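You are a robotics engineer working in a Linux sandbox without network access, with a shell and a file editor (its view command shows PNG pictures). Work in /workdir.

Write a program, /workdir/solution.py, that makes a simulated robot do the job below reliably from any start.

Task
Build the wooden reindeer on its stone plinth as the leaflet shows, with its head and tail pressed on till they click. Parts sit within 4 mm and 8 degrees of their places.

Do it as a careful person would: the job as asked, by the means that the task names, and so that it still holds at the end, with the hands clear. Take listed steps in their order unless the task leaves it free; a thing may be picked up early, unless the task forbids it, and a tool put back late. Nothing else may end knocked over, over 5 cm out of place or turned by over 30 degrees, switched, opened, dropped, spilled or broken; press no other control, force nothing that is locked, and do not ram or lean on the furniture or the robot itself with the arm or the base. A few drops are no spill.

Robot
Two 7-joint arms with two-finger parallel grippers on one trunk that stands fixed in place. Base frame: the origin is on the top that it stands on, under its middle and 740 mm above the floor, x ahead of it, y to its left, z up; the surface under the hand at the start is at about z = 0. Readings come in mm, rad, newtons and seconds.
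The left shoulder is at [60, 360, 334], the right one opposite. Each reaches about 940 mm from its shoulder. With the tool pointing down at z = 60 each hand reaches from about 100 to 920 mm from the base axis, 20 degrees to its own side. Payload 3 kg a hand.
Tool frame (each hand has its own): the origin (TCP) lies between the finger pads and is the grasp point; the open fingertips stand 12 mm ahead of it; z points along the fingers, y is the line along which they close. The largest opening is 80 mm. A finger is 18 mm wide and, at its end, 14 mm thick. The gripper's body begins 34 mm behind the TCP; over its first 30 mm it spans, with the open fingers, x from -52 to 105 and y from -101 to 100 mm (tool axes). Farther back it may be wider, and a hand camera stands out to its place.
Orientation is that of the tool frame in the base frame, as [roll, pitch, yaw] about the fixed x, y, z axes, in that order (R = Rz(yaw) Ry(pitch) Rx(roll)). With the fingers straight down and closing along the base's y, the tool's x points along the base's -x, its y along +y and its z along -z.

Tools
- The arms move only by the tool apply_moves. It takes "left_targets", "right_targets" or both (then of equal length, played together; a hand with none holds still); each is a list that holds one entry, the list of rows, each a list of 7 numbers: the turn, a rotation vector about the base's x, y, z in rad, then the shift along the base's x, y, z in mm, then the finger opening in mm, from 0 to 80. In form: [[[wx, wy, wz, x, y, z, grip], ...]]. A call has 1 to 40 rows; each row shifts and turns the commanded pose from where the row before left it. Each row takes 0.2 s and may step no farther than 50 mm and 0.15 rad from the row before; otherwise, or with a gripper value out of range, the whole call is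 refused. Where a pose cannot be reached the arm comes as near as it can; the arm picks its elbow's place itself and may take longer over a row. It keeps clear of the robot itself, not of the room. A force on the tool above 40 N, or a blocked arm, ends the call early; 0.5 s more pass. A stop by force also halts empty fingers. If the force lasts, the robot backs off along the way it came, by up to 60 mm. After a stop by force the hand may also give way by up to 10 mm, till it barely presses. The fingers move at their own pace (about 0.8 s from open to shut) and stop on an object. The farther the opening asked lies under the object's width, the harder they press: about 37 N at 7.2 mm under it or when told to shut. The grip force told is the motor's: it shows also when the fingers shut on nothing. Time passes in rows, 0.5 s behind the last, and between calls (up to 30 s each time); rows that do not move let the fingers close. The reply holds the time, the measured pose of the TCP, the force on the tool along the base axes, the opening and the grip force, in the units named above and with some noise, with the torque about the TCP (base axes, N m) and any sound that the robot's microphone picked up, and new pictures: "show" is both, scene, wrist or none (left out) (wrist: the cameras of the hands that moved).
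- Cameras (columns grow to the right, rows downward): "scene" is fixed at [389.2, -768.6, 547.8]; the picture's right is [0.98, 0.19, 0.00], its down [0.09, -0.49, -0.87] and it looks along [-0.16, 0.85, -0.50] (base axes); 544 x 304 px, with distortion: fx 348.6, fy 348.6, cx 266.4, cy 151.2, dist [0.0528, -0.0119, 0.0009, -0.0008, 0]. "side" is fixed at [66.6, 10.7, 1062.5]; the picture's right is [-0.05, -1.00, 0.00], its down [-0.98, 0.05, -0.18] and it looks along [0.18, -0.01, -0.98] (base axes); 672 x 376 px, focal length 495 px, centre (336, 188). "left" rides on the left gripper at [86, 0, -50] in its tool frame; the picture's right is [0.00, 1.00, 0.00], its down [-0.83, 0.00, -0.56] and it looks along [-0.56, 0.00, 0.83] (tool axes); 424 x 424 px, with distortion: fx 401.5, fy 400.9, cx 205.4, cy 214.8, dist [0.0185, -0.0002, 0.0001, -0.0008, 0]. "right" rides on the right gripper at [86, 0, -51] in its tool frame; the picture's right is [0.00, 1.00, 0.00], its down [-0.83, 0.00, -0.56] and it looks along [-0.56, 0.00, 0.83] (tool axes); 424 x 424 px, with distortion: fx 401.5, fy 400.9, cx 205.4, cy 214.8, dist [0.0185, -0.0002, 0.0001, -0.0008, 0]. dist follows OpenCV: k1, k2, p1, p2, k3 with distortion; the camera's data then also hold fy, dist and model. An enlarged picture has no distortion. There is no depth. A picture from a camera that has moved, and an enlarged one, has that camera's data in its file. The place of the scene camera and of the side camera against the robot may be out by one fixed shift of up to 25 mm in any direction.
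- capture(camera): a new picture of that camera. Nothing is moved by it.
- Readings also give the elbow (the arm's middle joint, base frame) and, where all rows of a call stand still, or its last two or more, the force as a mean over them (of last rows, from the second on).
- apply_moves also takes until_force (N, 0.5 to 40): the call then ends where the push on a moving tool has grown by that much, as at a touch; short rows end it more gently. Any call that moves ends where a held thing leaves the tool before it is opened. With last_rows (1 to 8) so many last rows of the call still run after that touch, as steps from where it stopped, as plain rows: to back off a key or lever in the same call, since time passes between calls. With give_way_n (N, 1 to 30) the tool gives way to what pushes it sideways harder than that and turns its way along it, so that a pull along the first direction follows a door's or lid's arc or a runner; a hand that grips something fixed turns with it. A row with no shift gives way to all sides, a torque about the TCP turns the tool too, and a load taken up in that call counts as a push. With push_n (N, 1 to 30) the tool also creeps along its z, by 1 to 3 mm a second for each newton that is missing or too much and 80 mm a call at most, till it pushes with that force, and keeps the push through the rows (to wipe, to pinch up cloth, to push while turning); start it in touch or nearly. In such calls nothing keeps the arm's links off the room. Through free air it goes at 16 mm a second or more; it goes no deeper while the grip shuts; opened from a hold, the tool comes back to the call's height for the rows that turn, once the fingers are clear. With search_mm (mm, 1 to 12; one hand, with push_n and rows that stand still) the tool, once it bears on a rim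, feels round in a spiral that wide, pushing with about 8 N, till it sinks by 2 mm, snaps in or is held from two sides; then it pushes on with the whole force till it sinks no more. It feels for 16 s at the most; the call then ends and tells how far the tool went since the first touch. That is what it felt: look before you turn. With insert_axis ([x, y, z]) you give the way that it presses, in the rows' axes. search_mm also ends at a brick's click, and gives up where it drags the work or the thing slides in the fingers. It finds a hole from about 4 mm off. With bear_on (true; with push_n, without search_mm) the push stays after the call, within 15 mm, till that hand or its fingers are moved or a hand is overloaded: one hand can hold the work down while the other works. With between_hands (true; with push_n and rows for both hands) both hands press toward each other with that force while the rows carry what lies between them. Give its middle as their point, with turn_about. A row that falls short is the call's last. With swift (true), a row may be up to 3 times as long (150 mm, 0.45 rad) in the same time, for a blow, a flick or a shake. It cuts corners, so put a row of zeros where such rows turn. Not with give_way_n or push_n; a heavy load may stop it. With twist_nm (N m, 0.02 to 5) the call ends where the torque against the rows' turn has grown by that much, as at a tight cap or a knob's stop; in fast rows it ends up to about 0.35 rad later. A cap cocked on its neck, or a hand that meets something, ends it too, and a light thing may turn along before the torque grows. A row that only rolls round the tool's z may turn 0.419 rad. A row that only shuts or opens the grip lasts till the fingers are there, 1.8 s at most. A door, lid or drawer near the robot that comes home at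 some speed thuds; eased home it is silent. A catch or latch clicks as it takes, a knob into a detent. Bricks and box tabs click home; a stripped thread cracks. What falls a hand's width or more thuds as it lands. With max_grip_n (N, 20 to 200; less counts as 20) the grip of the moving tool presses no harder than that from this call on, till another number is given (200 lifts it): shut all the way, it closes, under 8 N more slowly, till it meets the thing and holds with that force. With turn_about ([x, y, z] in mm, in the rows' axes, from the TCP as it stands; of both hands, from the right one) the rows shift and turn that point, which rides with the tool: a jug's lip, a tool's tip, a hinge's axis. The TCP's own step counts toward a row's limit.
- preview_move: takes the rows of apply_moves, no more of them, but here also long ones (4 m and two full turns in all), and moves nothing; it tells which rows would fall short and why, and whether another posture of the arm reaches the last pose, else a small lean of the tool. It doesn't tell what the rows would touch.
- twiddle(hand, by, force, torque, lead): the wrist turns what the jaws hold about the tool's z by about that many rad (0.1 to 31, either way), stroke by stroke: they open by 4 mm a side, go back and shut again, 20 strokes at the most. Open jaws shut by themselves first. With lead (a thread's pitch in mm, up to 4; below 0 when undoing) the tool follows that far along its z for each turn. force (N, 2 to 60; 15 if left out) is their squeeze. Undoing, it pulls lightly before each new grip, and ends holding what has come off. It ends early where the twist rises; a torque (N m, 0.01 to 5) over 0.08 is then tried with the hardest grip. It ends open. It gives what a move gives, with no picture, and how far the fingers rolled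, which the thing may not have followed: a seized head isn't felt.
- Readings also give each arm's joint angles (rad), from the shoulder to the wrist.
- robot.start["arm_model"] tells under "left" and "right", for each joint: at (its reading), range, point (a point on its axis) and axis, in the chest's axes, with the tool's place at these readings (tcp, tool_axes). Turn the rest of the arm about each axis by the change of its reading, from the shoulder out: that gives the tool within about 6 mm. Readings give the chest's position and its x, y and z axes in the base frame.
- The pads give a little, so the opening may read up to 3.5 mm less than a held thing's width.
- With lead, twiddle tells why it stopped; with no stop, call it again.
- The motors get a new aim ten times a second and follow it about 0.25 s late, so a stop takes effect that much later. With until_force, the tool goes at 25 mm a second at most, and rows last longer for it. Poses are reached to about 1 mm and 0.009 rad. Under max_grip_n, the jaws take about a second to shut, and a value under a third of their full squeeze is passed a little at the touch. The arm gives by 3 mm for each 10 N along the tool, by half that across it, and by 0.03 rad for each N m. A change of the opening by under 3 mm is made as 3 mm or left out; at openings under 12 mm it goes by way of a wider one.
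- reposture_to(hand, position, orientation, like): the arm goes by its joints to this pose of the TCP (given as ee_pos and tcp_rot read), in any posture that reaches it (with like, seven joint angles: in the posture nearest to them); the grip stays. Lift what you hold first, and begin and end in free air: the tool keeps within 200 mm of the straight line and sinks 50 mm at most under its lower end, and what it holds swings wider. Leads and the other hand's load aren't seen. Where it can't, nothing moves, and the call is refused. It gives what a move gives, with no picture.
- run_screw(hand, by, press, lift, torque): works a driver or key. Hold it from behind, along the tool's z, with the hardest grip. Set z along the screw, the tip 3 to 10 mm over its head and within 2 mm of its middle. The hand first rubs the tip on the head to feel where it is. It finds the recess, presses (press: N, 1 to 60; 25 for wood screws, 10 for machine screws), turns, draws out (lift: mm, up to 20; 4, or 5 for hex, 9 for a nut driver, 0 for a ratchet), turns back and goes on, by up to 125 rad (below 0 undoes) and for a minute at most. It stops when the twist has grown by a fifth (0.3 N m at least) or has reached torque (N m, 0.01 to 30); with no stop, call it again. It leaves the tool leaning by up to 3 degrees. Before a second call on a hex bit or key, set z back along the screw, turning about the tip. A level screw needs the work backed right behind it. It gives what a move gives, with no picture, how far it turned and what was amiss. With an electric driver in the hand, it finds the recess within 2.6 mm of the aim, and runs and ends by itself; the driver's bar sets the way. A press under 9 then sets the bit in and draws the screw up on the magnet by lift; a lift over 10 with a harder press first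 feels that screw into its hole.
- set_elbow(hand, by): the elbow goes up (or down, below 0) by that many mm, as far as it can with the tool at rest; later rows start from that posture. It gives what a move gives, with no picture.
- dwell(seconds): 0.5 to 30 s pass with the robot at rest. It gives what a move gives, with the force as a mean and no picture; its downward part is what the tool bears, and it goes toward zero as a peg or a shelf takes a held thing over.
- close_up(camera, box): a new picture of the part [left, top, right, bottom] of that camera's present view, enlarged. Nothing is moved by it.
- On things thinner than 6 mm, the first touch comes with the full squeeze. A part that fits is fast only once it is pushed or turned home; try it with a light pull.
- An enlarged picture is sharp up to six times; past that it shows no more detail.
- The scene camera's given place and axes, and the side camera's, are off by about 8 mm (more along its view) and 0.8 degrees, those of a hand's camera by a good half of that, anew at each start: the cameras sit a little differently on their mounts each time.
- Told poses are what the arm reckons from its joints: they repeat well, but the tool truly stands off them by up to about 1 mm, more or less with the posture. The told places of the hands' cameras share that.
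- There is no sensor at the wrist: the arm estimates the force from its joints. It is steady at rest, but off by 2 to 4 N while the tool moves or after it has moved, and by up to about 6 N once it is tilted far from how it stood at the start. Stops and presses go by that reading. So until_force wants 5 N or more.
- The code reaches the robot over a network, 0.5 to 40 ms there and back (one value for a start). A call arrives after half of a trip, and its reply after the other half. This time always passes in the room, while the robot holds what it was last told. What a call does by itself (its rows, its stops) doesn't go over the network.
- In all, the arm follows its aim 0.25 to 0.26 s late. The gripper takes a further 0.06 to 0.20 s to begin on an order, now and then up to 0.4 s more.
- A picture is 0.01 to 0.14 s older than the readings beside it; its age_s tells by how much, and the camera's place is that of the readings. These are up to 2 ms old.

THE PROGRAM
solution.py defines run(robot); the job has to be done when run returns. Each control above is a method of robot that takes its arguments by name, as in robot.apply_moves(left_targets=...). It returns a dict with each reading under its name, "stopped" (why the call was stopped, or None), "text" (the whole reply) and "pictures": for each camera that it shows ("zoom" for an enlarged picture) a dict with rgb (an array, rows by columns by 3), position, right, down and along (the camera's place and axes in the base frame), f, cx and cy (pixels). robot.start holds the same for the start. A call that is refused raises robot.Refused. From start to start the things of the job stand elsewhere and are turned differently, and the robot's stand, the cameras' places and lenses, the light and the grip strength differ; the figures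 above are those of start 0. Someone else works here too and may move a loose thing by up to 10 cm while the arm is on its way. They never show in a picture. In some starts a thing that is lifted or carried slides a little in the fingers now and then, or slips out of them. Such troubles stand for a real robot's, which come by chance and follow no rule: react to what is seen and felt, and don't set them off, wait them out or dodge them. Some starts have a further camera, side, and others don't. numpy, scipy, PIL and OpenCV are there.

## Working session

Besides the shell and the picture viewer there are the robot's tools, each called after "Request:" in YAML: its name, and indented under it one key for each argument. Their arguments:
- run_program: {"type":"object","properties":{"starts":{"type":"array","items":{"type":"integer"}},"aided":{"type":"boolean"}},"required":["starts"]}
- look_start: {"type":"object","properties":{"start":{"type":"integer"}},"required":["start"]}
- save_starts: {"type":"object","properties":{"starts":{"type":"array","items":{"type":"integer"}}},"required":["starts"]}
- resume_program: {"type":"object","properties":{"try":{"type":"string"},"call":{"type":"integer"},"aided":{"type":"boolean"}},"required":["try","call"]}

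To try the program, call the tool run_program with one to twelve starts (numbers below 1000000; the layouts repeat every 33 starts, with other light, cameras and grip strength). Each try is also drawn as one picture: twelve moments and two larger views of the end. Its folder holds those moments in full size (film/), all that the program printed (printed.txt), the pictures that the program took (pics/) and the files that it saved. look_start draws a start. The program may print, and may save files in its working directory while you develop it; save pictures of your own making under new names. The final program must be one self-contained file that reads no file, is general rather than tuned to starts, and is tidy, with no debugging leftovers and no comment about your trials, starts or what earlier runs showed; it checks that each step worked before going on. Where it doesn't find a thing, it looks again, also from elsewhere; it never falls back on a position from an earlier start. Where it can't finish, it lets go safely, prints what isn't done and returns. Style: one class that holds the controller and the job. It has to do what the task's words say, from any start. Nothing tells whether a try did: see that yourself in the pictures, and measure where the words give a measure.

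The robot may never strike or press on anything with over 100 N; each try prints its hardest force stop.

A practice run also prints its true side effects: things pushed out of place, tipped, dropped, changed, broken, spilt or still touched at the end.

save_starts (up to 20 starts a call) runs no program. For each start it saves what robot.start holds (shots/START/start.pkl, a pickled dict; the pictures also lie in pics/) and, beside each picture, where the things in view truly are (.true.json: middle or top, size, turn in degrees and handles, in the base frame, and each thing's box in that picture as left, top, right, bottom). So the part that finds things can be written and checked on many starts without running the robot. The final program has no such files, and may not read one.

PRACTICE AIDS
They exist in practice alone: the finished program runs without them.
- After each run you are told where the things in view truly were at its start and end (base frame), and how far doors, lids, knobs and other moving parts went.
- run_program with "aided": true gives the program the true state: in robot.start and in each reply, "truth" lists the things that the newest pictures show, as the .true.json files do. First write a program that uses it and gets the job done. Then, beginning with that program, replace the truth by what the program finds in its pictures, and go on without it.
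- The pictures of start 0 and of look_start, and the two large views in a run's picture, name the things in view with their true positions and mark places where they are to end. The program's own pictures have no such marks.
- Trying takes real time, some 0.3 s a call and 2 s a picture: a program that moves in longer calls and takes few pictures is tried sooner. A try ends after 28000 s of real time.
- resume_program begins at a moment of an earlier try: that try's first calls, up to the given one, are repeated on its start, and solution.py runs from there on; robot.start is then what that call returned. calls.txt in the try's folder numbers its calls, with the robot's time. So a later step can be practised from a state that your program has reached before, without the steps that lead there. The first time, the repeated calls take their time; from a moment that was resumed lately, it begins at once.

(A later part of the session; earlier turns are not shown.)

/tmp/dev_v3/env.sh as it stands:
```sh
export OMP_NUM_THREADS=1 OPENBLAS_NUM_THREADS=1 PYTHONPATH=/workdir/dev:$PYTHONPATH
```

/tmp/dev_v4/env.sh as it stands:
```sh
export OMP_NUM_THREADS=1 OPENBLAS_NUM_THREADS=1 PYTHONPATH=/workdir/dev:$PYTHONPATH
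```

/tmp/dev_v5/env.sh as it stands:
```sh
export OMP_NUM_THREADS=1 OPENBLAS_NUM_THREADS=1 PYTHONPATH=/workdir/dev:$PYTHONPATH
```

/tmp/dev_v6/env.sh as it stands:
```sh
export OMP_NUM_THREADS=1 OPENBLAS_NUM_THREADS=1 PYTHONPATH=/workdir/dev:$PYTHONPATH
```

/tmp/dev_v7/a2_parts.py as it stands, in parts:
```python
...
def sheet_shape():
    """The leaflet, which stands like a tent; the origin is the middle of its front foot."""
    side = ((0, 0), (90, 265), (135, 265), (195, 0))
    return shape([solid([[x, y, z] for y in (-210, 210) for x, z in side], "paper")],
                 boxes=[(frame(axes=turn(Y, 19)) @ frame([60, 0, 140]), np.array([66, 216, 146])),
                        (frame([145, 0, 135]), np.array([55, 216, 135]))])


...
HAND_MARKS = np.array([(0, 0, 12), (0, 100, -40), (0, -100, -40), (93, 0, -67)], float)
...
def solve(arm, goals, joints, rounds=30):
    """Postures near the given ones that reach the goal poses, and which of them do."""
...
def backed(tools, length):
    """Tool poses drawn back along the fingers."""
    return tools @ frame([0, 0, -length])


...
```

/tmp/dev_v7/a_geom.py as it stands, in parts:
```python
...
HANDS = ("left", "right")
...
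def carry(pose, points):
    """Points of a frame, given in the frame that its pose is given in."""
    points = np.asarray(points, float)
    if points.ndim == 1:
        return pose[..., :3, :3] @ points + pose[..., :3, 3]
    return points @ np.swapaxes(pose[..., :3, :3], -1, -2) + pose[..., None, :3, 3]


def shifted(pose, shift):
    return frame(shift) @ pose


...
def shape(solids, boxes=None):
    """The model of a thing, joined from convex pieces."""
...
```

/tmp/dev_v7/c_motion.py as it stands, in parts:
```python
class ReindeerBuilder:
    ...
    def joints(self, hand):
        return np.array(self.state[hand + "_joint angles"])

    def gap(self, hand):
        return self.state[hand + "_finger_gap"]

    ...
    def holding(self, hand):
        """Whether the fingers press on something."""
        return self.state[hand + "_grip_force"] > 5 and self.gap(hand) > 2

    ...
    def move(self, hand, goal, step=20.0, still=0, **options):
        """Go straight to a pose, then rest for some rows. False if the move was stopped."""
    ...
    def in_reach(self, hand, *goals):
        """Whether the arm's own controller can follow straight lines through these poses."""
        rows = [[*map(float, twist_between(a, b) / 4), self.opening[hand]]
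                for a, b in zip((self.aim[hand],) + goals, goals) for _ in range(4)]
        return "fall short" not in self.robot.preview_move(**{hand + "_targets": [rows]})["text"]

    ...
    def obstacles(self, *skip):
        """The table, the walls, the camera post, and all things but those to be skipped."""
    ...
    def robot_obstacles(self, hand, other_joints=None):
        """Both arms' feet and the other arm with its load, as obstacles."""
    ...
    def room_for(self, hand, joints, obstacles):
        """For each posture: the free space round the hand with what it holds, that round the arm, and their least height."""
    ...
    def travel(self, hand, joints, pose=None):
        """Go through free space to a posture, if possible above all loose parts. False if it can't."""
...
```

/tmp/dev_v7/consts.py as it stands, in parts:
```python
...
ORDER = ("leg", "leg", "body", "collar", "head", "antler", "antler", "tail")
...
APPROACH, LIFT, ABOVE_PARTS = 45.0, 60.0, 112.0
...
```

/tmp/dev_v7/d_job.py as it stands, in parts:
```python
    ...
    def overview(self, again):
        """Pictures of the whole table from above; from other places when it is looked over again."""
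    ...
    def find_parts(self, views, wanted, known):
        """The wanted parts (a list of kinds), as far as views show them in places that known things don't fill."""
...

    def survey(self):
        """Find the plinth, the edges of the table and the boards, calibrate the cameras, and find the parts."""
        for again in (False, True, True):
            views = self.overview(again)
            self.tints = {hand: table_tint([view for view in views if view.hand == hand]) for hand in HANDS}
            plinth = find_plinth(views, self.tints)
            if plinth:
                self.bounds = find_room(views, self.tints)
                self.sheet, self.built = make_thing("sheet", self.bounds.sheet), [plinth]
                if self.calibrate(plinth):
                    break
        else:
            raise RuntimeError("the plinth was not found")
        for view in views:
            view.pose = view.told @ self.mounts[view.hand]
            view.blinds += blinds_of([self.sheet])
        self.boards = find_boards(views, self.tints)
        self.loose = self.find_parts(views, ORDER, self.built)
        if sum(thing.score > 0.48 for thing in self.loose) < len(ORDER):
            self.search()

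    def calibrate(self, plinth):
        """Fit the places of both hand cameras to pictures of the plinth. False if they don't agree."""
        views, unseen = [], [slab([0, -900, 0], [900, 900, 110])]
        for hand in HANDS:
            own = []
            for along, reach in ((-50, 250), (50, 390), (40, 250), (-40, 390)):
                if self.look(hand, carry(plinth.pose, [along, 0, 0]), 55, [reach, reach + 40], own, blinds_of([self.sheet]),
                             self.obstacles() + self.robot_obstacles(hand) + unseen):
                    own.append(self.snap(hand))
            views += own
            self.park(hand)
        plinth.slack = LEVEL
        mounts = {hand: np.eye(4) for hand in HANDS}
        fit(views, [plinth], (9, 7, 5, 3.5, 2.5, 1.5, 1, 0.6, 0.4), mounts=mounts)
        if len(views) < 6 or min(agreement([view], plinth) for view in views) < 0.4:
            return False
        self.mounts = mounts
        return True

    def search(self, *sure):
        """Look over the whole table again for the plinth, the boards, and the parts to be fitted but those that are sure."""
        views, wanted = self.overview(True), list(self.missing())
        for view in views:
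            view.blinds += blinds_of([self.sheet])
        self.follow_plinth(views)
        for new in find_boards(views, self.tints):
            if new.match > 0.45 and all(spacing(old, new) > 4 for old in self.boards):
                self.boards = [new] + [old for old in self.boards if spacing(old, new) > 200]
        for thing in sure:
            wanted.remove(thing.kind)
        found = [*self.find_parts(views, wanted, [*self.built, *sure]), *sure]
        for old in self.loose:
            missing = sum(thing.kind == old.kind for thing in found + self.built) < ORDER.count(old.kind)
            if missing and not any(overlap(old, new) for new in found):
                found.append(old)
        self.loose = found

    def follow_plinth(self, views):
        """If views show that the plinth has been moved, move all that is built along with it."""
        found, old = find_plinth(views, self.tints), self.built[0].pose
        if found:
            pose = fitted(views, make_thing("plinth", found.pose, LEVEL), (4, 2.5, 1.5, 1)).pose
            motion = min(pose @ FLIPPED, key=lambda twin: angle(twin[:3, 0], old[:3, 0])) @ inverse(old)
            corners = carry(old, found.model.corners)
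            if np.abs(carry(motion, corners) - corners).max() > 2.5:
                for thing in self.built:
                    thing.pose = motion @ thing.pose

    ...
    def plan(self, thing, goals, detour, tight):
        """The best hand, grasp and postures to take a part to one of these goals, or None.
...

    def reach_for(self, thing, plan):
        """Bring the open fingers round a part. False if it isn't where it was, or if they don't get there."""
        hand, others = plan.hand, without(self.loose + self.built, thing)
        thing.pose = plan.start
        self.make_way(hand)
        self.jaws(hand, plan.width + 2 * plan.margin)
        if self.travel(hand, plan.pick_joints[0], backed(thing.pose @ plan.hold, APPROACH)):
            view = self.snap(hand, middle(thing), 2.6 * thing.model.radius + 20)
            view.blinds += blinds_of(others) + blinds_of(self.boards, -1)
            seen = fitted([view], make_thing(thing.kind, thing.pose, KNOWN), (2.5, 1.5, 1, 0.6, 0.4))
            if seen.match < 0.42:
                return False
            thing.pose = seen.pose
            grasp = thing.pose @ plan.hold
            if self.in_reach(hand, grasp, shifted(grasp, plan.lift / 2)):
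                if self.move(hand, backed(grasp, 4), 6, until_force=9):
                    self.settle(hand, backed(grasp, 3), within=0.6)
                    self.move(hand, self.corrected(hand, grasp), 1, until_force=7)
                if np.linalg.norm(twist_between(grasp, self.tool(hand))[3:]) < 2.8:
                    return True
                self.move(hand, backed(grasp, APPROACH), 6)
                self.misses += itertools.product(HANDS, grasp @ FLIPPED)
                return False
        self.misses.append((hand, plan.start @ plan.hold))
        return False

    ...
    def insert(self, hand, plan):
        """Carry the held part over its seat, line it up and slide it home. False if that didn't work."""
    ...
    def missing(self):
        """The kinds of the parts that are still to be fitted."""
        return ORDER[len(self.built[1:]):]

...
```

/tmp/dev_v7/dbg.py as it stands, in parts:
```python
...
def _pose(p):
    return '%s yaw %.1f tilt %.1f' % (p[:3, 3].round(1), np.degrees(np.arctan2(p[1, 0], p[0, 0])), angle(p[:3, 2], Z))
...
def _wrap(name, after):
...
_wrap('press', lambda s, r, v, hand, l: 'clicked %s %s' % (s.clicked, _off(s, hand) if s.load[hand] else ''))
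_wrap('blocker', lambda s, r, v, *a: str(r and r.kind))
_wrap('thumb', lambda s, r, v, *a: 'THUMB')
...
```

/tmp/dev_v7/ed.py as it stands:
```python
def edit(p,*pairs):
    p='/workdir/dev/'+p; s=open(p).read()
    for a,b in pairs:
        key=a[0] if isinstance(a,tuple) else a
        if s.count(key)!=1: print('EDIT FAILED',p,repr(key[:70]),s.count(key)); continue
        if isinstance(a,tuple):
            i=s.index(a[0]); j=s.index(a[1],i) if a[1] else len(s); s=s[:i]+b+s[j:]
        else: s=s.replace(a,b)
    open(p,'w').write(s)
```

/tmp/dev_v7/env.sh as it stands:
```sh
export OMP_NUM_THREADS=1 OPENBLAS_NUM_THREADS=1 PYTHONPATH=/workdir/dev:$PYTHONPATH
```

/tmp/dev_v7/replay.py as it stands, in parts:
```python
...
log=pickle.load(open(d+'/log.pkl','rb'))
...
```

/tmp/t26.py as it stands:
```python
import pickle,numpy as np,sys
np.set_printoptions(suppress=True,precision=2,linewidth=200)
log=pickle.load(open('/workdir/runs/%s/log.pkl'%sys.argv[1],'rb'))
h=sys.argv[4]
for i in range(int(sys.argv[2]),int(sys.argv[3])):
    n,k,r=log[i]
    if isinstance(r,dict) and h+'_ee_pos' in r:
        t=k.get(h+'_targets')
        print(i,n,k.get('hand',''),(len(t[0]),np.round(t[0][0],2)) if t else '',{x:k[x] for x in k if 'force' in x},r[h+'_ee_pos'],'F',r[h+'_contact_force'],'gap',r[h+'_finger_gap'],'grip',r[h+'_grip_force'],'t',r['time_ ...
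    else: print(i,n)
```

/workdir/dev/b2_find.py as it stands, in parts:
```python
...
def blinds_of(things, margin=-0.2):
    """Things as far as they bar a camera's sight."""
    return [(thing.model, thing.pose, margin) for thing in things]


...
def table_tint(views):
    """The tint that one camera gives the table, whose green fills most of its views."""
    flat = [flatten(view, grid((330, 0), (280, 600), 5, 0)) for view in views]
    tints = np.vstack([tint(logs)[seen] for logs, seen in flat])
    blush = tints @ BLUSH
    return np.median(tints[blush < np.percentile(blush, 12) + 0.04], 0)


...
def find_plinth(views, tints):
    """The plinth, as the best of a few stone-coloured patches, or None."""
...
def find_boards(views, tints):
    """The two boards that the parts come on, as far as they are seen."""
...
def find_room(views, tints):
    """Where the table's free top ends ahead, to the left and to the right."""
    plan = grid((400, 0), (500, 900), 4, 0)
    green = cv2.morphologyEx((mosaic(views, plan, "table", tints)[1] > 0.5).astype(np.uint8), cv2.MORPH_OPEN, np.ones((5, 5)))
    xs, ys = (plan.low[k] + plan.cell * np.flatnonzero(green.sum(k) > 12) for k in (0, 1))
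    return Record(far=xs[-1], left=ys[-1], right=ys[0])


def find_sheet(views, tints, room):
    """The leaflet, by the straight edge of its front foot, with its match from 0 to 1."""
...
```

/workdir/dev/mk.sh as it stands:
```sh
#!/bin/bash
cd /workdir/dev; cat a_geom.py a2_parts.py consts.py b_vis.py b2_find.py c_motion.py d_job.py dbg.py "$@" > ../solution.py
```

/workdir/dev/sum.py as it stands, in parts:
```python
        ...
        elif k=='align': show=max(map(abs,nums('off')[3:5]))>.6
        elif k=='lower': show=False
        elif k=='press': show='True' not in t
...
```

```bash
cd /workdir && . dev/env.sh && cd dev && python - <<'E'
from ed import edit
edit('a2_parts.py', ('np.array([66, 216, 146])','np.array([66, 221, 146])'), ('np.array([55, 216, 135])','np.array([55, 221, 135])'))
edit('c_motion.py',
('''        """Whether the fingers press on something."""
        return''','''        """Whether the fingers press on something. Fingers that are still closing are given time to arrive."""
        if self.opening[hand] == 0 and self.gap(hand) > 2 and self.state[hand + "_grip_force"] <= 5:
            self.move(hand, self.aim[hand], still=3)
        return'''))
edit('d_job.py',
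(('    def survey(self):','    def calibrate('),
'''    def survey(self):
        """Find the plinth, the edges of the table and the leaflet, calibrate the cameras, and find the parts."""
        for again in (False, True, True):
            views = self.overview(again)
            self.tints = {hand: table_tint([view for view in views if view.hand == hand]) for hand in HANDS}
            plinth, bounds = find_plinth(views, self.tints), find_room(views, self.tints)
            sheet = find_sheet(views, self.tints, bounds)
            if plinth and sheet.match > 0.35:
                self.bounds, self.sheet, self.built = bounds, sheet, [plinth]
                if self.calibrate(plinth):
                    break
        else:
            raise RuntimeError("the plinth and the leaflet were not both found")
        for view in views:
            view.pose = view.told @ self.mounts[view.hand]
        self.bounds = find_room(views, self.tints)
        self.follow_sheet(views)
        self.boards = find_boards(views, self.tints)
        self.loose = self.find_parts(views, ORDER, self.built)
        if sum(thing.score > 0.48 for thing in self.loose) < len(ORDER):
            self.search()

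'''),
('''        """Look over the whole table again for the plinth, the boards, and the parts to be fitted but those that are sure."""
        views, wanted = self.overview(True), list(self.missing())
        for view in views:
            view.blinds += blinds_of([self.sheet])
''','''        """Look over the whole table again: for what stands on it, and the parts to be fitted but those that are sure."""
        views, wanted = self.overview(True), list(self.missing())
        self.follow_sheet(views)
'''),
('''    def follow_plinth(self, views):''','''    def follow_sheet(self, views):
        """Take over the leaflet's place where views show it well, and mark it as barring their sight."""
        found = find_sheet(views, self.tints, self.bounds)
        if found.match > min(0.6, self.sheet.match - 0.05):
            self.sheet = found
        for view in views:
            view.blinds += blinds_of([self.sheet])

    def follow_plinth(self, views):'''),
('''    def reach_for(self, thing, plan):''','''    def come_near(self, hand, joints, pose):
        """Go to a pose among the parts, if possible from above them and feeling the way down. False if it doesn't get there."""
        rise = ABOVE_PARTS - carry(pose, HAND_MARKS)[:, 2].min()
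        poses = shifted(pose, np.outer([1 / 3, 2 / 3, 1], rise * Z))
        above, good = solve(self.arms[hand], poses, np.tile(joints, (3, 1)))
        room = self.room_for(hand, above, self.obstacles() + self.robot_obstacles(hand))[:, :2].min()
        if not (rise > 5 and good.all() and room > 2 and self.travel(hand, above[-1], poses[-1]) and self.in_reach(hand, pose)):
            return self.travel(hand, joints, pose)
        if self.move(hand, pose, 5, until_force=10):
            return True
        self.move(hand, poses[-1], 10)
        return False

    def reach_for(self, thing, plan):'''),
('if self.travel(hand, plan.pick_joints[0], backed(thing.pose @ plan.hold, APPROACH)):','if self.come_near(hand, plan.pick_joints[0], backed(thing.pose @ plan.hold, APPROACH)):'))
edit('dbg.py',
("_wrap('blocker',","_wrap('come_near', lambda s, r, v, hand, q, p: '%s %s last %s dq %s' % (r, hand, s.robot.log[-1][0], (s.joints(hand) - q)))\n_wrap('follow_sheet', lambda s, r, v, *a: '%s match %.2f' % (_pose(s.sheet.pose), s.sheet.match))\n_wrap('blocker',"))
edit('sum.py',("        elif k=='lower': show=False","        elif k=='lower' or k=='follow_sheet': show=False\n        elif k=='come_near': show=not t.startswith('True') or 'apply_moves' not in t or max(map(abs,nums('dq')))>.15"))
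E
./mk.sh; python -c "
import sys; sys.path.insert(0,'/workdir'); import solution"; grep -n "\.sheet\b" droptest.py plantest.py replay.py
```

```text
plantest.py:20:    b.sheet=make_thing('sheet',frame([ls['centre'][0]-96,ls['centre'][1],0]))
replay.py:36:def world(s): return dict(state={k:v for k,v in s.state.items() if k!='pictures'},arms=s.arms,load={h:copy.copy(l) for h,l in s.load.items()},built=[th(b) for b in s.built],loose=[th(b) for b in s.loose],boards=s.boards,bounds=s.bounds,sheet=s.sheet,mounts=s.mounts,misses=list(s.misses),aim=dict(s.aim),told_mount=s.told_mount,opening=dict(s.opening),decoys=list(s.decoys))
```

Request:
run_program:
  starts: [261,266,269,272,285,293]

```text
start 261: the program ran to its end; ended at 779 s after 442 calls; force stops 0; side effects: none; picture: runs/024_start261/film.png
truly, at the start (base frame, mm): stone plinth middle [349.0, 89.0, 11.0], turned 161.0 degrees; leg pair middle [241.0, 271.0, 53.0], turned -89.0 degrees; leg pair middle [239.0, 341.0, 53.0], turned -89.0 degrees; reindeer body middle [418.0, 304.0, 60.0], turned 109.0 degrees; red collar middle [191.0, -259.0, 16.0], turned -158.0 degrees; antler middle [356.0, -178.0, 44.0], turned -90.0 degrees; antler middle [357.0, -238.0, 44.0], turned -90.0 degrees; reindeer head middle [258.0, -265.0, 34.0], turned -90.0 degrees; white tail middle [321.0, -93.0, 8.0], turned 156.0 degrees; reindeer leaflet middle [591.0, 283.0, 133.0], turned -91.0 degrees; second reindeer parts board middle [343.0, -263.0, 13.0], turned -90.0 degrees
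truly, at the end (base frame, mm): stone plinth middle [349.0, 89.0, 11.0], turned 161.0 degrees; leg pair middle [386.0, 75.0, 57.0], turned 161.0 degrees; leg pair middle [311.0, 102.0, 57.0], turned 160.0 degrees; reindeer body middle [349.0, 89.0, 134.0], turned -20.0 degrees; red collar middle [389.0, 74.0, 138.0], turned 146.0 degrees; antler middle [378.0, 49.0, 222.0], turned 160.0 degrees; antler middle [397.0, 101.0, 222.0], turned -20.0 degrees; reindeer head middle [404.0, 69.0, 180.0], turned -20.0 degrees; white tail middle [303.0, 105.0, 140.0], turned 87.0 degrees

start 266: the program ran to its end; ended at 893 s after 485 calls; force stops 0; side effects: none; picture: runs/024_start266/film.png
truly, at the start (base frame, mm): stone plinth middle [371.0, -29.0, 11.0], turned -127.0 degrees; leg pair middle [261.0, 187.0, 53.0], turned -90.0 degrees; leg pair middle [133.0, 164.0, 8.0], turned -54.0 degrees; reindeer body middle [322.0, 305.0, 60.0], turned -17.0 degrees; red collar middle [141.0, -233.0, 17.0], turned 52.0 degrees; antler middle [304.0, -235.0, 44.0], turned -93.0 degrees; antler middle [301.0, -295.0, 44.0], turned -93.0 degrees; reindeer head middle [201.0, -317.0, 34.0], turned -93.0 degrees; white tail middle [339.0, -489.0, 8.0], turned -17.0 degrees; second reindeer parts board middle [286.0, -319.0, 13.0], turned -93.0 degrees; reindeer leaflet middle [621.0, 233.0, 133.0], turned -91.0 degrees
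truly, at the end (base frame, mm): stone plinth middle [371.0, -29.0, 11.0], turned -127.0 degrees; leg pair middle [348.0, -61.0, 57.0], turned -127.0 degrees; leg pair middle [395.0, 3.0, 57.0], turned -127.0 degrees; reindeer body middle [372.0, -28.0, 134.0], turned -127.0 degrees; red collar middle [346.0, -63.0, 138.0], turned -25.0 degrees; antler middle [370.0, -79.0, 223.0], turned -128.0 degrees; antler middle [326.0, -45.0, 224.0], turned 52.0 degrees; reindeer head middle [336.0, -76.0, 181.0], turned -128.0 degrees; white tail middle [401.0, 10.0, 140.0], turned 57.0 degrees

start 269: the program ran to its end; ended at 787 s after 479 calls; force stops 0; side effects: none; picture: runs/024_start269/film.png
truly, at the start (base frame, mm): stone plinth middle [320.0, 72.0, 11.0], turned 110.0 degrees; leg pair middle [138.0, 234.0, 8.0], turned 146.0 degrees; leg pair middle [259.0, 363.0, 53.0], turned -90.0 degrees; reindeer body middle [435.0, 352.0, 60.0], turned -164.0 degrees; red collar middle [128.0, -129.0, 16.0], turned 170.0 degrees; antler middle [297.0, -132.0, 44.0], turned -81.0 degrees; antler middle [306.0, -191.0, 44.0], turned -81.0 degrees; reindeer head middle [213.0, -234.0, 34.0], turned -81.0 degrees; white tail middle [370.0, -386.0, 8.0], turned -3.0 degrees; reindeer leaflet middle [625.0, 349.0, 133.0], turned -90.0 degrees; second reindeer parts board middle [296.0, -218.0, 13.0], turned -81.0 degrees; first reindeer parts board middle [344.0, 378.0, 9.0], turned -90.0 degrees
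truly, at the end (base frame, mm): stone plinth middle [320.0, 72.0, 11.0], turned 110.0 degrees; leg pair middle [334.0, 34.0, 57.0], turned -70.0 degrees; leg pair middle [307.0, 110.0, 57.0], turned -71.0 degrees; reindeer body middle [320.0, 72.0, 134.0], turned -71.0 degrees; red collar middle [335.0, 32.0, 138.0], turned 169.0 degrees; antler middle [308.0, 25.0, 222.0], turned 108.0 degrees; antler middle [360.0, 42.0, 222.0], turned -72.0 degrees; reindeer head middle [340.0, 16.0, 180.0], turned -72.0 degrees; white tail middle [305.0, 118.0, 140.0], turned 80.0 degrees

start 272: the program ran to its end; ended at 1062 s after 603 calls; force stops 0; side effects: none; picture: runs/024_start272/film.png
truly, at the start (base frame, mm): stone plinth middle [364.0, 177.0, 11.0], turned -104.0 degrees; leg pair middle [233.0, 433.0, 53.0], turned -97.0 degrees; leg pair middle [242.0, 502.0, 53.0], turned -97.0 degrees; reindeer body middle [418.0, 433.0, 60.0], turned -54.0 degrees; red collar middle [139.0, -183.0, 24.0], turned -158.0 degrees; antler middle [299.0, -30.0, 44.0], turned -93.0 degrees; antler middle [295.0, -90.0, 44.0], turned -93.0 degrees; reindeer head middle [195.0, -111.0, 34.0], turned -93.0 degrees; white tail middle [308.0, -285.0, 8.0], turned 173.0 degrees; reindeer leaflet middle [614.0, 429.0, 133.0], turned -88.0 degrees; first reindeer parts board middle [328.0, 506.0, 9.0], turned -97.0 degrees; second reindeer parts board middle [280.0, -114.0, 13.0], turned -93.0 degrees
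truly, at the end (base frame, mm): stone plinth middle [364.0, 177.0, 11.0], turned -104.0 degrees; leg pair middle [355.0, 138.0, 57.0], turned -103.0 degrees; leg pair middle [374.0, 216.0, 57.0], turned -104.0 degrees; reindeer body middle [365.0, 177.0, 134.0], turned -103.0 degrees; red collar middle [355.0, 135.0, 138.0], turned 169.0 degrees; antler middle [382.0, 131.0, 222.0], turned -103.0 degrees; antler middle [328.0, 144.0, 222.0], turned 77.0 degrees; reindeer head middle [351.0, 119.0, 180.0], turned -103.0 degrees; white tail middle [376.0, 224.0, 140.0], turned 85.0 degrees

start 285: the program ran to its end; ended at 832 s after 476 calls; force stops 0; side effects: none; picture: runs/024_start285/film.png
truly, at the start (base frame, mm): stone plinth middle [330.0, -64.0, 11.0], turned -23.0 degrees; leg pair middle [132.0, 156.0, 8.0], turned -69.0 degrees; leg pair middle [266.0, 219.0, 53.0], turned -90.0 degrees; reindeer body middle [341.0, 273.0, 60.0], turned -5.0 degrees; red collar middle [256.0, -309.0, 24.0], turned 54.0 degrees; antler middle [354.0, -327.0, 44.0], turned -76.0 degrees; antler middle [368.0, -386.0, 44.0], turned -76.0 degrees; reindeer head middle [277.0, -435.0, 34.0], turned -76.0 degrees; white tail middle [365.0, -458.0, 26.0], turned -76.0 degrees; second reindeer parts board middle [360.0, -413.0, 13.0], turned -76.0 degrees; reindeer leaflet middle [606.0, 244.0, 133.0], turned -90.0 degrees
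truly, at the end (base frame, mm): stone plinth middle [330.0, -64.0, 11.0], turned -23.0 degrees; leg pair middle [366.0, -80.0, 57.0], turned 156.0 degrees; leg pair middle [293.0, -48.0, 57.0], turned 157.0 degrees; reindeer body middle [330.0, -64.0, 134.0], turned -23.0 degrees; red collar middle [369.0, -81.0, 138.0], turned 91.0 degrees; antler middle [379.0, -55.0, 222.0], turned -24.0 degrees; antler middle [357.0, -106.0, 222.0], turned 156.0 degrees; reindeer head middle [385.0, -88.0, 180.0], turned -24.0 degrees; white tail middle [286.0, -45.0, 140.0], turned 63.0 degrees

start 293: the program ran to its end; ended at 995 s after 545 calls; force stops 0; side effects: none; picture: runs/024_start293/film.png
truly, at the start (base frame, mm): stone plinth middle [336.0, -12.0, 11.0], turned -107.0 degrees; leg pair middle [200.0, 235.0, 53.0], turned -90.0 degrees; leg pair middle [44.0, 173.0, 8.0], turned 156.0 degrees; reindeer body middle [321.0, 315.0, 60.0], turned -18.0 degrees; red collar middle [115.0, -223.0, 6.0], turned 101.0 degrees; antler middle [331.0, -229.0, 44.0], turned -98.0 degrees; antler middle [323.0, -288.0, 44.0], turned -98.0 degrees; reindeer head middle [221.0, -300.0, 34.0], turned -98.0 degrees; white tail middle [294.0, -355.0, 26.0], turned -98.0 degrees; second reindeer parts board middle [305.0, -311.0, 13.0], turned -98.0 degrees; reindeer leaflet middle [552.0, 319.0, 133.0], turned -87.0 degrees
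truly, at the end (base frame, mm): stone plinth middle [336.0, -12.0, 11.0], turned -107.0 degrees; leg pair middle [324.0, -51.0, 57.0], turned -107.0 degrees; leg pair middle [348.0, 26.0, 57.0], turned -107.0 degrees; reindeer body middle [336.0, -13.0, 134.0], turned -107.0 degrees; red collar middle [323.0, -54.0, 138.0], turned 29.0 degrees; antler middle [350.0, -60.0, 222.0], turned -108.0 degrees; antler middle [297.0, -43.0, 222.0], turned 72.0 degrees; reindeer head middle [318.0, -69.0, 180.0], turned -108.0 degrees; white tail middle [351.0, 33.0, 140.0], turned -119.0 degrees
```

```bash
cd /workdir && . dev/env.sh && python dev/sum.py 024 | grep -Ev "route LOW|travel FAILED" | cut -c1-190
```

```text
== 024_start261
52 come_near True right last reposture_to dq [-0.01 0.01 0.01 -0.01 -0.01 0.01 0. ] 
102 come_near True right last reposture_to dq [ 0.02 -0.02 -0.03 -0. 0.03 -0.01 -0.01] 
304 inspect True right antler mid [ 356.7 -238.2 44.2] [ 337.5 -238.4 18.4] yaw -89.9 tilt 2.9 agree [0.57] (13s)
327 measure True agree [0.62] n 2 inhand [-0.2 0. -0.6 -0.1 -1.9 -0.6] off [ 1.1 -0.2 0.2 0.6 1.2 38.3] 
333 measure True agree [0.60] n 3 inhand [-0.3 -0. -0.4 -0. -1.5 -0.2] off [ 0. -0.1 0.2 -0.3 0.1 20.7] (3s)
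336 measure True agree [0.62] n 2 inhand [-0.5 0.1 -0.3 0.1 -1.1 -0.3] off [ 0.1 -0.1 0.3 -0.1 0.1 13.9] 
348 inspect True right antler mid [ 356.2 -178.1 43.7] [ 336.9 -178.3 18. ] yaw -90.0 tilt 2.9 agree [0.57] (13s)
361 pick True gap 5.8 force [-2. 0.9 -1.2] shift [-1.21 0.38 -0.35] agree [0.48] 
370 measure True agree [0.56] n 2 inhand [ 1.6 0.2 0.1 -0.4 -3. -0.1] off [ 1.7 -0.1 -0.3 -0.9 -2.1 38.8] 
379 measure True agree [0.62] n 2 inhand [ 1.2 -0.1 -0.1 -0.4 -2.9 -0.6] off [ 0.3 -0.6 -0. 0. 0.1 14. ] 
385 seen_on_seat seen agree [0.65] n 2 off [ 4. -2. -0.7 1.8 0.1 0.7] 
436 seen_on_seat seen agree [0.62] n 2 off [-0.5 0.1 -2.1 -0.2 -0.9 0.1] 
real 993 cpu 259 mem 346
== 024_start266
47 best_plan DETOUR right cost 7.7 w 44 hold [-7.8 -0. 45. ] slant 1 0
68 lay_down laid at [ 550. -404. 9.] 
68 fit_part leg FALSE (13s)
122 come_near True right last reposture_to dq [-0.03 0. 0.03 0. -0.03 0. 0.02] 
211 best_plan left cost 6.5 w 36 hold [-6.7 0. 10.8] slant 26 60
261 seen_on_seat seen agree [0.61] n 2 off [ 4.1 2.7 -1.4 -1.8 -1.1 1.5] 
354 measure True agree [0.58] n 2 inhand [-0.6 0.2 0.6 0. 0.1 -1.5] off [ 0.3 0.5 -0.7 -1.3 0.6 37.2] 
359 measure True agree [0.56] n 3 inhand [-0.7 0.2 0.8 -0.2 0.8 -0.6] off [ 0.2 -0.3 -0.4 -0.1 -0.1 20.9] (3s)
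362 measure True agree [0.56] n 2 inhand [-0.8 0.2 0.7 -0.1 0.7 -0.6] off [ 0.3 0.1 0.5 -0.2 -0.1 15. ] 
371 seen_on_seat seen agree [0.62] n 2 off [-2.8 -3.2 0.2 -0.2 0.1 0.5] 
409 measure False agree [0.53] n 3 inhand [ 0.1 -0.3 0.5 -0.8 -0.6 -0. ] off [-0.1 0.1 -0.2 -0.4 0.2 21.4] (4s)
409 line_up FAILED (9s)
412 measure True agree [0.54] n 2 inhand [ 0.7 0.5 0. 0.5 -0.7 0.5] off [ 0. 0.8 0.3 -0.8 0.4 38.1] 
418 measure True agree [0.52] n 3 inhand [-0. 0.1 0.2 -0.2 -0.2 0.5] off [-0.1 -0.7 -0.2 -0.5 0. 20.6] (3s)
421 measure True agree [0.57] n 2 inhand [-0.1 0. 0.3 -0.3 0.4 0.9] off [-0.2 0.2 -0.3 -0. 0.6 13.5] 
458 measure True agree [0.55] n 2 inhand [-0.5 0.8 -0.1 -0.5 0.3 -0.6] off [-0.8 0.2 -0.3 -1.6 -2. 39.6] 
461 look FAILED (37s)
461 watch FAILED (37s)
465 measure True agree [0.62] n 2 inhand [-0.6 -0. -0.1 -0.3 0.4 -0.4] off [ 0.1 -0.4 -0.1 0.1 -0.3 13.6] 
real 1167 cpu 333 mem 354
== 024_start269
71 measure True agree [0.81] n 2 inhand [ 0.7 -22.4 0.1 -0.8 -0.2 3.7] off [20.9 8.3 0.1 -9.3 23.9 44.3] (3s)
108 come_near True right last reposture_to dq [-0. -0. 0. 0.01 0. -0. -0. ] 
326 measure True agree [0.61] n 2 inhand [-0.5 -0.1 -0.4 0.5 0.9 1. ] off [ 0.2 -0.7 0.2 -2.9 -0.4 37.8] 
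332 measure True agree [0.62] n 3 inhand [-0.7 -0.2 -0.3 -0.2 1.5 0.9] off [ 0.3 -0.4 0.1 0.5 -0.1 21.3] (3s)
343 slide_home FAILED 
346 measure True agree [0.62] n 2 inhand [-1.1 -0.3 -0.5 -0.4 1.5 0.8] off [ 0.1 -0.5 0.6 0.2 0.3 37. ] 
411 measure True agree [0.57] n 2 inhand [ 0.9 0.4 -0.3 -0.2 -1.1 1. ] off [ 0.3 -0. 0.2 -0.1 0.2 13.9] 
421 seen_on_seat seen agree [0.58] n 2 off [ 0.8 -3. 0.7 0.1 -0. 0.3] 
real 1007 cpu 224 mem 351
== 024_start272
49 come_near True left last reposture_to dq [-0.05 0.03 0.06 0. 0.03 -0.02 -0.02] 
153 pick False gap 54.0 force [-0.7 -0.7 0.5] shift [0. 0. 0.] agree [0.08] 
153 fit_part body FALSE (5s)
184 search [363.8 177.8 22.1] yaw 75.9 tilt 0.2 boards ['[329. 507.4 18.3] yaw 82.1 tilt 0.1', '[ 279.2 -111.6 18.3] yaw 86.6 tilt 0.1']
189 come_near True left last apply_moves dq [-0.59 0. 0.59 -0. -0. 0. 0. ] 
359 measure True agree [0.62] n 2 inhand [-2.5 0.7 1.2 -0.6 1.3 -0.7] off [-1.3 -2.3 -1.8 -1.7 1.1 38.7] 
382 inspect True right antler mid [296.2 -91.3 43.4] [277. -89.9 17.7] yaw -93.7 tilt 3.1 agree [0.53] (14s)
403 measure False agree [0.31] n 2 inhand [ 0. 0. 0. -0. 0. 0.] off [-0.1 0. -0.2 -0.5 -0.1 38. ] 
406 measure False agree [0.32] n 3 inhand [ 0. 0. 0. -0. 0. 0.] off [-0.1 0. -0.3 -0.4 -0.3 38. ] (4s)
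406 line_up FAILED (8s)
409 measure False agree [0.36] n 2 inhand [ 0. 0. 0. -0. 0. 0.] off [-0.1 0. 0.3 0.8 0.1 37.8] 
412 measure False agree [0.34] n 3 inhand [ 0. 0. 0. -0. 0. 0.] off [-0.1 0. 0.3 0.7 0.2 37.9] (4s)
412 line_up FAILED (9s)
415 measure False agree [0.35] n 2 inhand [ 0. 0. 0. -0. 0. 0.] off [-0.1 0. 0.3 -0.3 -0.2 37.9] 
418 measure False agree [0.34] n 3 inhand [ 0. 0. 0. -0. 0. 0.] off [-0.1 0. 0.3 -0.3 -0.2 37.8] (3s)
418 line_up FAILED (8s)
421 measure False agree [0.36] n 2 inhand [ 0. 0. 0. -0. 0. 0.] off [-0.1 0. -0.2 -0.4 -0.4 37.7] 
424 measure False agree [0.29] n 3 inhand [ 0. 0. 0. -0. 0. 0.] off [-0.1 0. -0.2 -0.4 -0.5 37.7] (3s)
424 line_up FAILED (8s)
424 fit_part antler FALSE (51s)
432 lay_down laid at [ 531. -188. 52.] 
432 put_away PUT AWAY 
464 search [363.8 177.8 22.1] yaw 75.9 tilt 0.2 boards ['[329. 507.4 18.3] yaw 82.1 tilt 0.1', '[ 280.2 -115. 18.3] yaw 86.5 tilt 0.1']
464 best_plan None (13s)
464 pinch_plan left cost 9.3 w 7.5 hold [-6.1 46.7 43.4] axis [0.41 0.15 0.9 ] slant 30 down [-0. -0.99 0.17] (5s)
479 pick False gap 16.0 force [-0.4 0.7 -1.6] shift [ 1.13 -0.09 0.97] agree [0.76] 
479 fit_part antler FALSE (55s)
505 search [363.8 177.8 22.1] yaw 75.9 tilt 0.2 boards ['[329. 507.4 18.3] yaw 82.1 tilt 0.1', '[ 280.8 -113.4 18.3] yaw 86.7 tilt 0.1']
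505 best_plan left cost 9.0 w 5.2 hold [-11.2 8. 22. ] slant 1 90
527 measure True agree [0.63] n 2 inhand [ 1.4 -13. 9.6 -2.8 -2.7 -2.4] off [-13.3 1.1 -10.1 -2.6 -4.2 39.6] 
544 seen_on_seat seen agree [0.69] n 2 off [ 0.1 -5. -0.1 1.1 0.6 1.2] 
544 park FAILED left (8s)
real 1265 cpu 365 mem 372
== 024_start285
99 come_near True right last reposture_to dq [ 0. 0. -0. -0. 0. 0. -0.] 
148 pick False gap 54.1 force [-1.3 -0.8 -0.3] shift [0. 0. 0.] agree [0.02] 
148 fit_part body FALSE (4s)
181 search [329. -64.3 22.2] yaw 157.0 tilt 0.3 boards ['[349.6 233.5 18.4] yaw 90.4 tilt 0.1', '[ 359.3 -414. 18.5] yaw 103.5 tilt 0.1']
367 seen_on_seat seen agree [0.76] n 2 off [-4.3 1.1 -1.2 0.4 1.4 -0.2] 
374 inspect True right antler mid [ 367.3 -385.2 44.3] [ 348.6 -389.7 18.6] yaw -76.5 tilt 3.0 agree [0.57] (13s)
398 measure True agree [0.59] n 2 inhand [ 0.5 -0.6 -0.6 -0.2 -1.5 -0.9] off [ 2.3 -1.5 0.8 -1.7 -1.2 38.7] 
417 seen_on_seat seen agree [0.67] n 2 off [ 4.8 -2.5 -0.2 -0.3 -1.2 -0.1] 
real 1046 cpu 273 mem 451
== 024_start293
45 best_plan DETOUR right cost 9.0 w 43 hold [-8.3 0. 20.7] slant 31 30
52 pick False gap 55.0 force [-0.8 -2.5 2.7] shift [0. 0. 0.] agree [0.02] 
52 fit_part leg FALSE (11s)
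85 search [335.1 -12.3 22.1] yaw 72.8 tilt 0.2 boards ['[284.8 319.9 18.3] yaw 90.1 tilt 0.1', '[ 304.9 -312.5 18.3] yaw 81.7 tilt 0.0']
85 best_plan None (13s)
85 pinch_plan right cost 6.7 w 45.1 hold [-9.3 0.4 45.3] axis [-0. -0.99 -0.13] slant 45 down [ 1. -0. -0.02] (3s)
89 come_near True right last reposture_to dq [-0. 0. 0.01 0.01 -0.07 0. 0.07] 
107 lay_down laid at [211. 84. 18.] 
107 put_away PUT AWAY 
107 fit_part leg FALSE (70s)
114 best_plan right cost 6.5 w 44 hold [-8.3 0. 49.3] slant 29 60
165 seen_on_seat seen agree [0.88] n 2 off [ 0. 1. 0.2 2.2 -0.3 -2.7] 
179 come_near True right last reposture_to dq [-0.02 0.01 0.02 0. -0.02 0. 0.02] 
276 come_near True left last apply_moves dq [ 0.17 -0.06 -0.17 -0.04 -0.06 -0.1 0.15] 
430 inspect True right antler mid [ 330.4 -229.8 43.5] [ 311.3 -227.1 17.7] yaw -98.4 tilt 3.0 agree [0.52] (15s)
512 measure True agree [0.68] n 2 inhand [0.4 1.5 0. 2.1 0.4 4.1] off [-0.3 0.5 0. -0.1 0.4 14. ] 
515 slide_home FAILED 
real 1229 cpu 337 mem 461
```

```bash
cd /workdir && . dev/env.sh && ls runs/024_start272/ | grep -E "d(38|39|40|41|42|47|50|52)" ; sed -n '/^382 /,/^403 /p' runs/024_start272/trace.txt | cut -c1-250; python /tmp/t26.py 024_start272 384 404 left | cut -c1-230;  python /tmp/t26.py 024_start272 384 404 right | cut -c1-230; rm -f /tmp/m.png; python - <<'E'
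import cv2,glob,numpy as np
fs=[glob.glob('/workdir/runs/024_start272/d%d_*'%k)[0] for k in (382,403,406)]
ims=[cv2.imread(f) for f in fs]; w=max(i.shape[1] for i in ims)
im=np.vstack([cv2.copyMakeBorder(i,0,0,0,w-i.shape[1],cv2.BORDER_CONSTANT) for i in ims]); print(im.shape)
cv2.imwrite('/tmp/m.png',cv2.resize(im,None,fx=min(1,1500/w),fy=min(1,1500/w),interpolation=cv2.INTER_AREA))
E
```

```text
d382_inspect_antler.jpg
d403_measure_antler.jpg
d406_measure_antler.jpg
d409_measure_antler.jpg
d412_measure_antler.jpg
d415_measure_antler.jpg
d418_measure_antler.jpg
d421_measure_antler.jpg
d424_measure_antler.jpg
d479_pick_antler.jpg
d527_measure_antler.jpg
382 inspect: True right antler mid [296.2 -91.3  43.4] [277.  -89.9  17.7] yaw -93.7 tilt 3.1 agree [0.53] (14s)
382 best_plan: right cost 0.6 w 6.0 hold [-0.  17.8 41.9] slant 18 15 goal [345.1 140.1 196.1] yaw 75.8 tilt 0.2 q [0.53 0.2  0.26 2.69 0.4  0.5  0.48] [ 0.8   0.17  0.35  2.13 -0.43  0.85 -1.46] 
387 come_near: True right last apply_moves dq [ 0.05  0.   -0.05 -0.    0.    0.   -0.01] 
395 pick: True gap 5.0 force [-0.7 -0.7  0.6] shift [-0.7   0.8   0.04] agree [0.68] 
403 measure: False agree [0.31] n 2 inhand [ 0.  0.  0. -0.  0.  0.] off [-0.1  0.  -0.2 -0.5 -0.1 38. ] base [0. 0. 0. 0. 0. 0.] 
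384 reposture_to right  {} [461.3, 360.5, 570.8] F [-0.6, 0.1, -0.1] gap 42.0 grip 0.0 t 647.3 None
385 reposture_to right  {} [461.3, 360.5, 570.9] F [-0.6, 0.1, -0.2] gap 42.0 grip 0.0 t 649.9 None
386 preview_move
387 apply_moves   {'until_force': 10} [461.3, 360.5, 570.9] F [-0.5, 0.1, -0.2] gap 42.0 grip 0.1 t 651.5 None
388 close_up
389 preview_move
390 apply_moves   {'until_force': 9} [461.3, 360.5, 570.9] F [-0.4, 0.1, -0.1] gap 42.0 grip 0.2 t 653.8 None
391 apply_moves   {} [461.3, 360.5, 570.8] F [-0.4, 0.1, -0.1] gap 42.0 grip 0.1 t 654.7 None
392 apply_moves   {'until_force': 7} [461.3, 360.5, 570.9] F [-0.4, 0.0, -0.1] gap 42.0 grip 0.1 t 655.9 None
393 apply_moves   {} [461.3, 360.5, 570.9] F [-0.5, 0.1, -0.1] gap 42.0 grip 0.1 t 656.8 None
394 apply_moves   {} [461.3, 360.5, 570.8] F [-0.5, 0.1, -0.1] gap 42.0 grip 0.0 t 658.5 None
395 apply_moves   {} [461.3, 360.5, 570.9] F [-0.5, 0.1, -0.1] gap 42.0 grip 0.0 t 660.1 None
396 reposture_to right  {} [461.2, 360.5, 570.9] F [-0.5, 0.1, -0.1] gap 42.0 grip 0.0 t 663.4 None
397 reposture_to right  {} [461.2, 360.6, 570.8] F [-0.6, -0.4, -0.1] gap 42.0 grip 0.0 t 665.5 None
398 preview_move
399 reposture_to left  {} [343.0, 301.9, 229.1] F [2.9, -1.5, -1.3] gap 42.0 grip 0.1 t 668.6 None
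400 close_up
401 apply_moves   {'until_force': 10} [342.9, 302.1, 228.9] F [3.1, -1.3, -1.4] gap 42.0 grip 0.0 t 672.0 None
402 close_up
403 close_up
384 reposture_to right  {} [371.5, -86.4, 266.6] F [-3.0, 0.1, 0.0] gap 17.8 grip 0.1 t 647.3 None
385 reposture_to right  {} [310.5, -92.5, 123.4] F [-0.2, 0.2, 1.3] gap 17.8 grip 0.1 t 649.9 None
386 preview_move
387 apply_moves  (5, array([ 0.  ,  0.  ,  0.  ,  0.  ,  0.  , -4.42, 18.  ])) {'until_force': 10} [310.4, -92.4, 101.0] F [-1.1, -2.2, 0.4] gap 17.8 grip 0.0 t 651.5 None
388 close_up
389 preview_move
390 apply_moves  (7, array([-0.  ,  0.  ,  0.  , -1.83,  0.26, -5.57, 18.  ])) {'until_force': 9} [298.3, -90.2, 62.4] F [-0.8, -0.7, 0.9] gap 17.8 grip 0.0 t 653.8 None
391 apply_moves  (2, array([-0.  ,  0.  ,  0.  , -0.55, -0.3 , -1.01, 18.  ])) {} [297.2, -90.3, 60.9] F [-1.4, -0.4, 2.1] gap 17.8 grip 0.0 t 654.7 None
392 apply_moves  (3, array([ 0.  , -0.  , -0.  , -0.16, -0.05, -0.78, 18.  ])) {'until_force': 7} [297.2, -90.5, 58.8] F [-1.5, 0.1, 1.5] gap 17.8 grip 0.1 t 655.9 None
393 apply_moves  (1, array([0., 0., 0., 0., 0., 0., 0.])) {} [297.1, -90.6, 58.8] F [-1.2, 0.0, 2.6] gap 6.0 grip 34.0 t 656.8 None
394 apply_moves  (6, array([0. , 0. , 0. , 0. , 0. , 2.7, 0. ])) {} [297.1, -90.8, 74.9] F [-3.1, 0.4, 1.0] gap 6.0 grip 33.9 t 658.5 None
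395 apply_moves  (5, array([0.  , 0.  , 0.  , 0.  , 0.  , 8.76, 0.  ])) {} [297.0, -91.2, 119.0] F [-0.7, -0.7, 0.6] gap 5.0 grip 33.8 t 660.1 None
396 reposture_to right  {} [418.3, -24.6, 380.6] F [-0.9, -0.4, 0.3] gap 5.0 grip 34.2 t 663.4 None
397 reposture_to right  {} [327.4, 144.4, 337.6] F [-1.5, -1.3, 0.7] gap 5.0 grip 33.6 t 665.5 None
398 preview_move
399 reposture_to left  {} [327.4, 144.6, 337.5] F [-0.8, -1.1, 0.9] gap 5.0 grip 34.2 t 668.6 None
400 close_up
401 apply_moves  (9, array([ 0.  ,  0.  ,  0.  ,  0.  ,  0.  , -7.69,  0.  ])) {'until_force': 10} [327.3, 144.4, 275.9] F [-1.8, 0.0, 1.0] gap 5.0 grip 33.7 t 672.0 None
402 close_up
403 close_up
(1272, 1272, 3)
```

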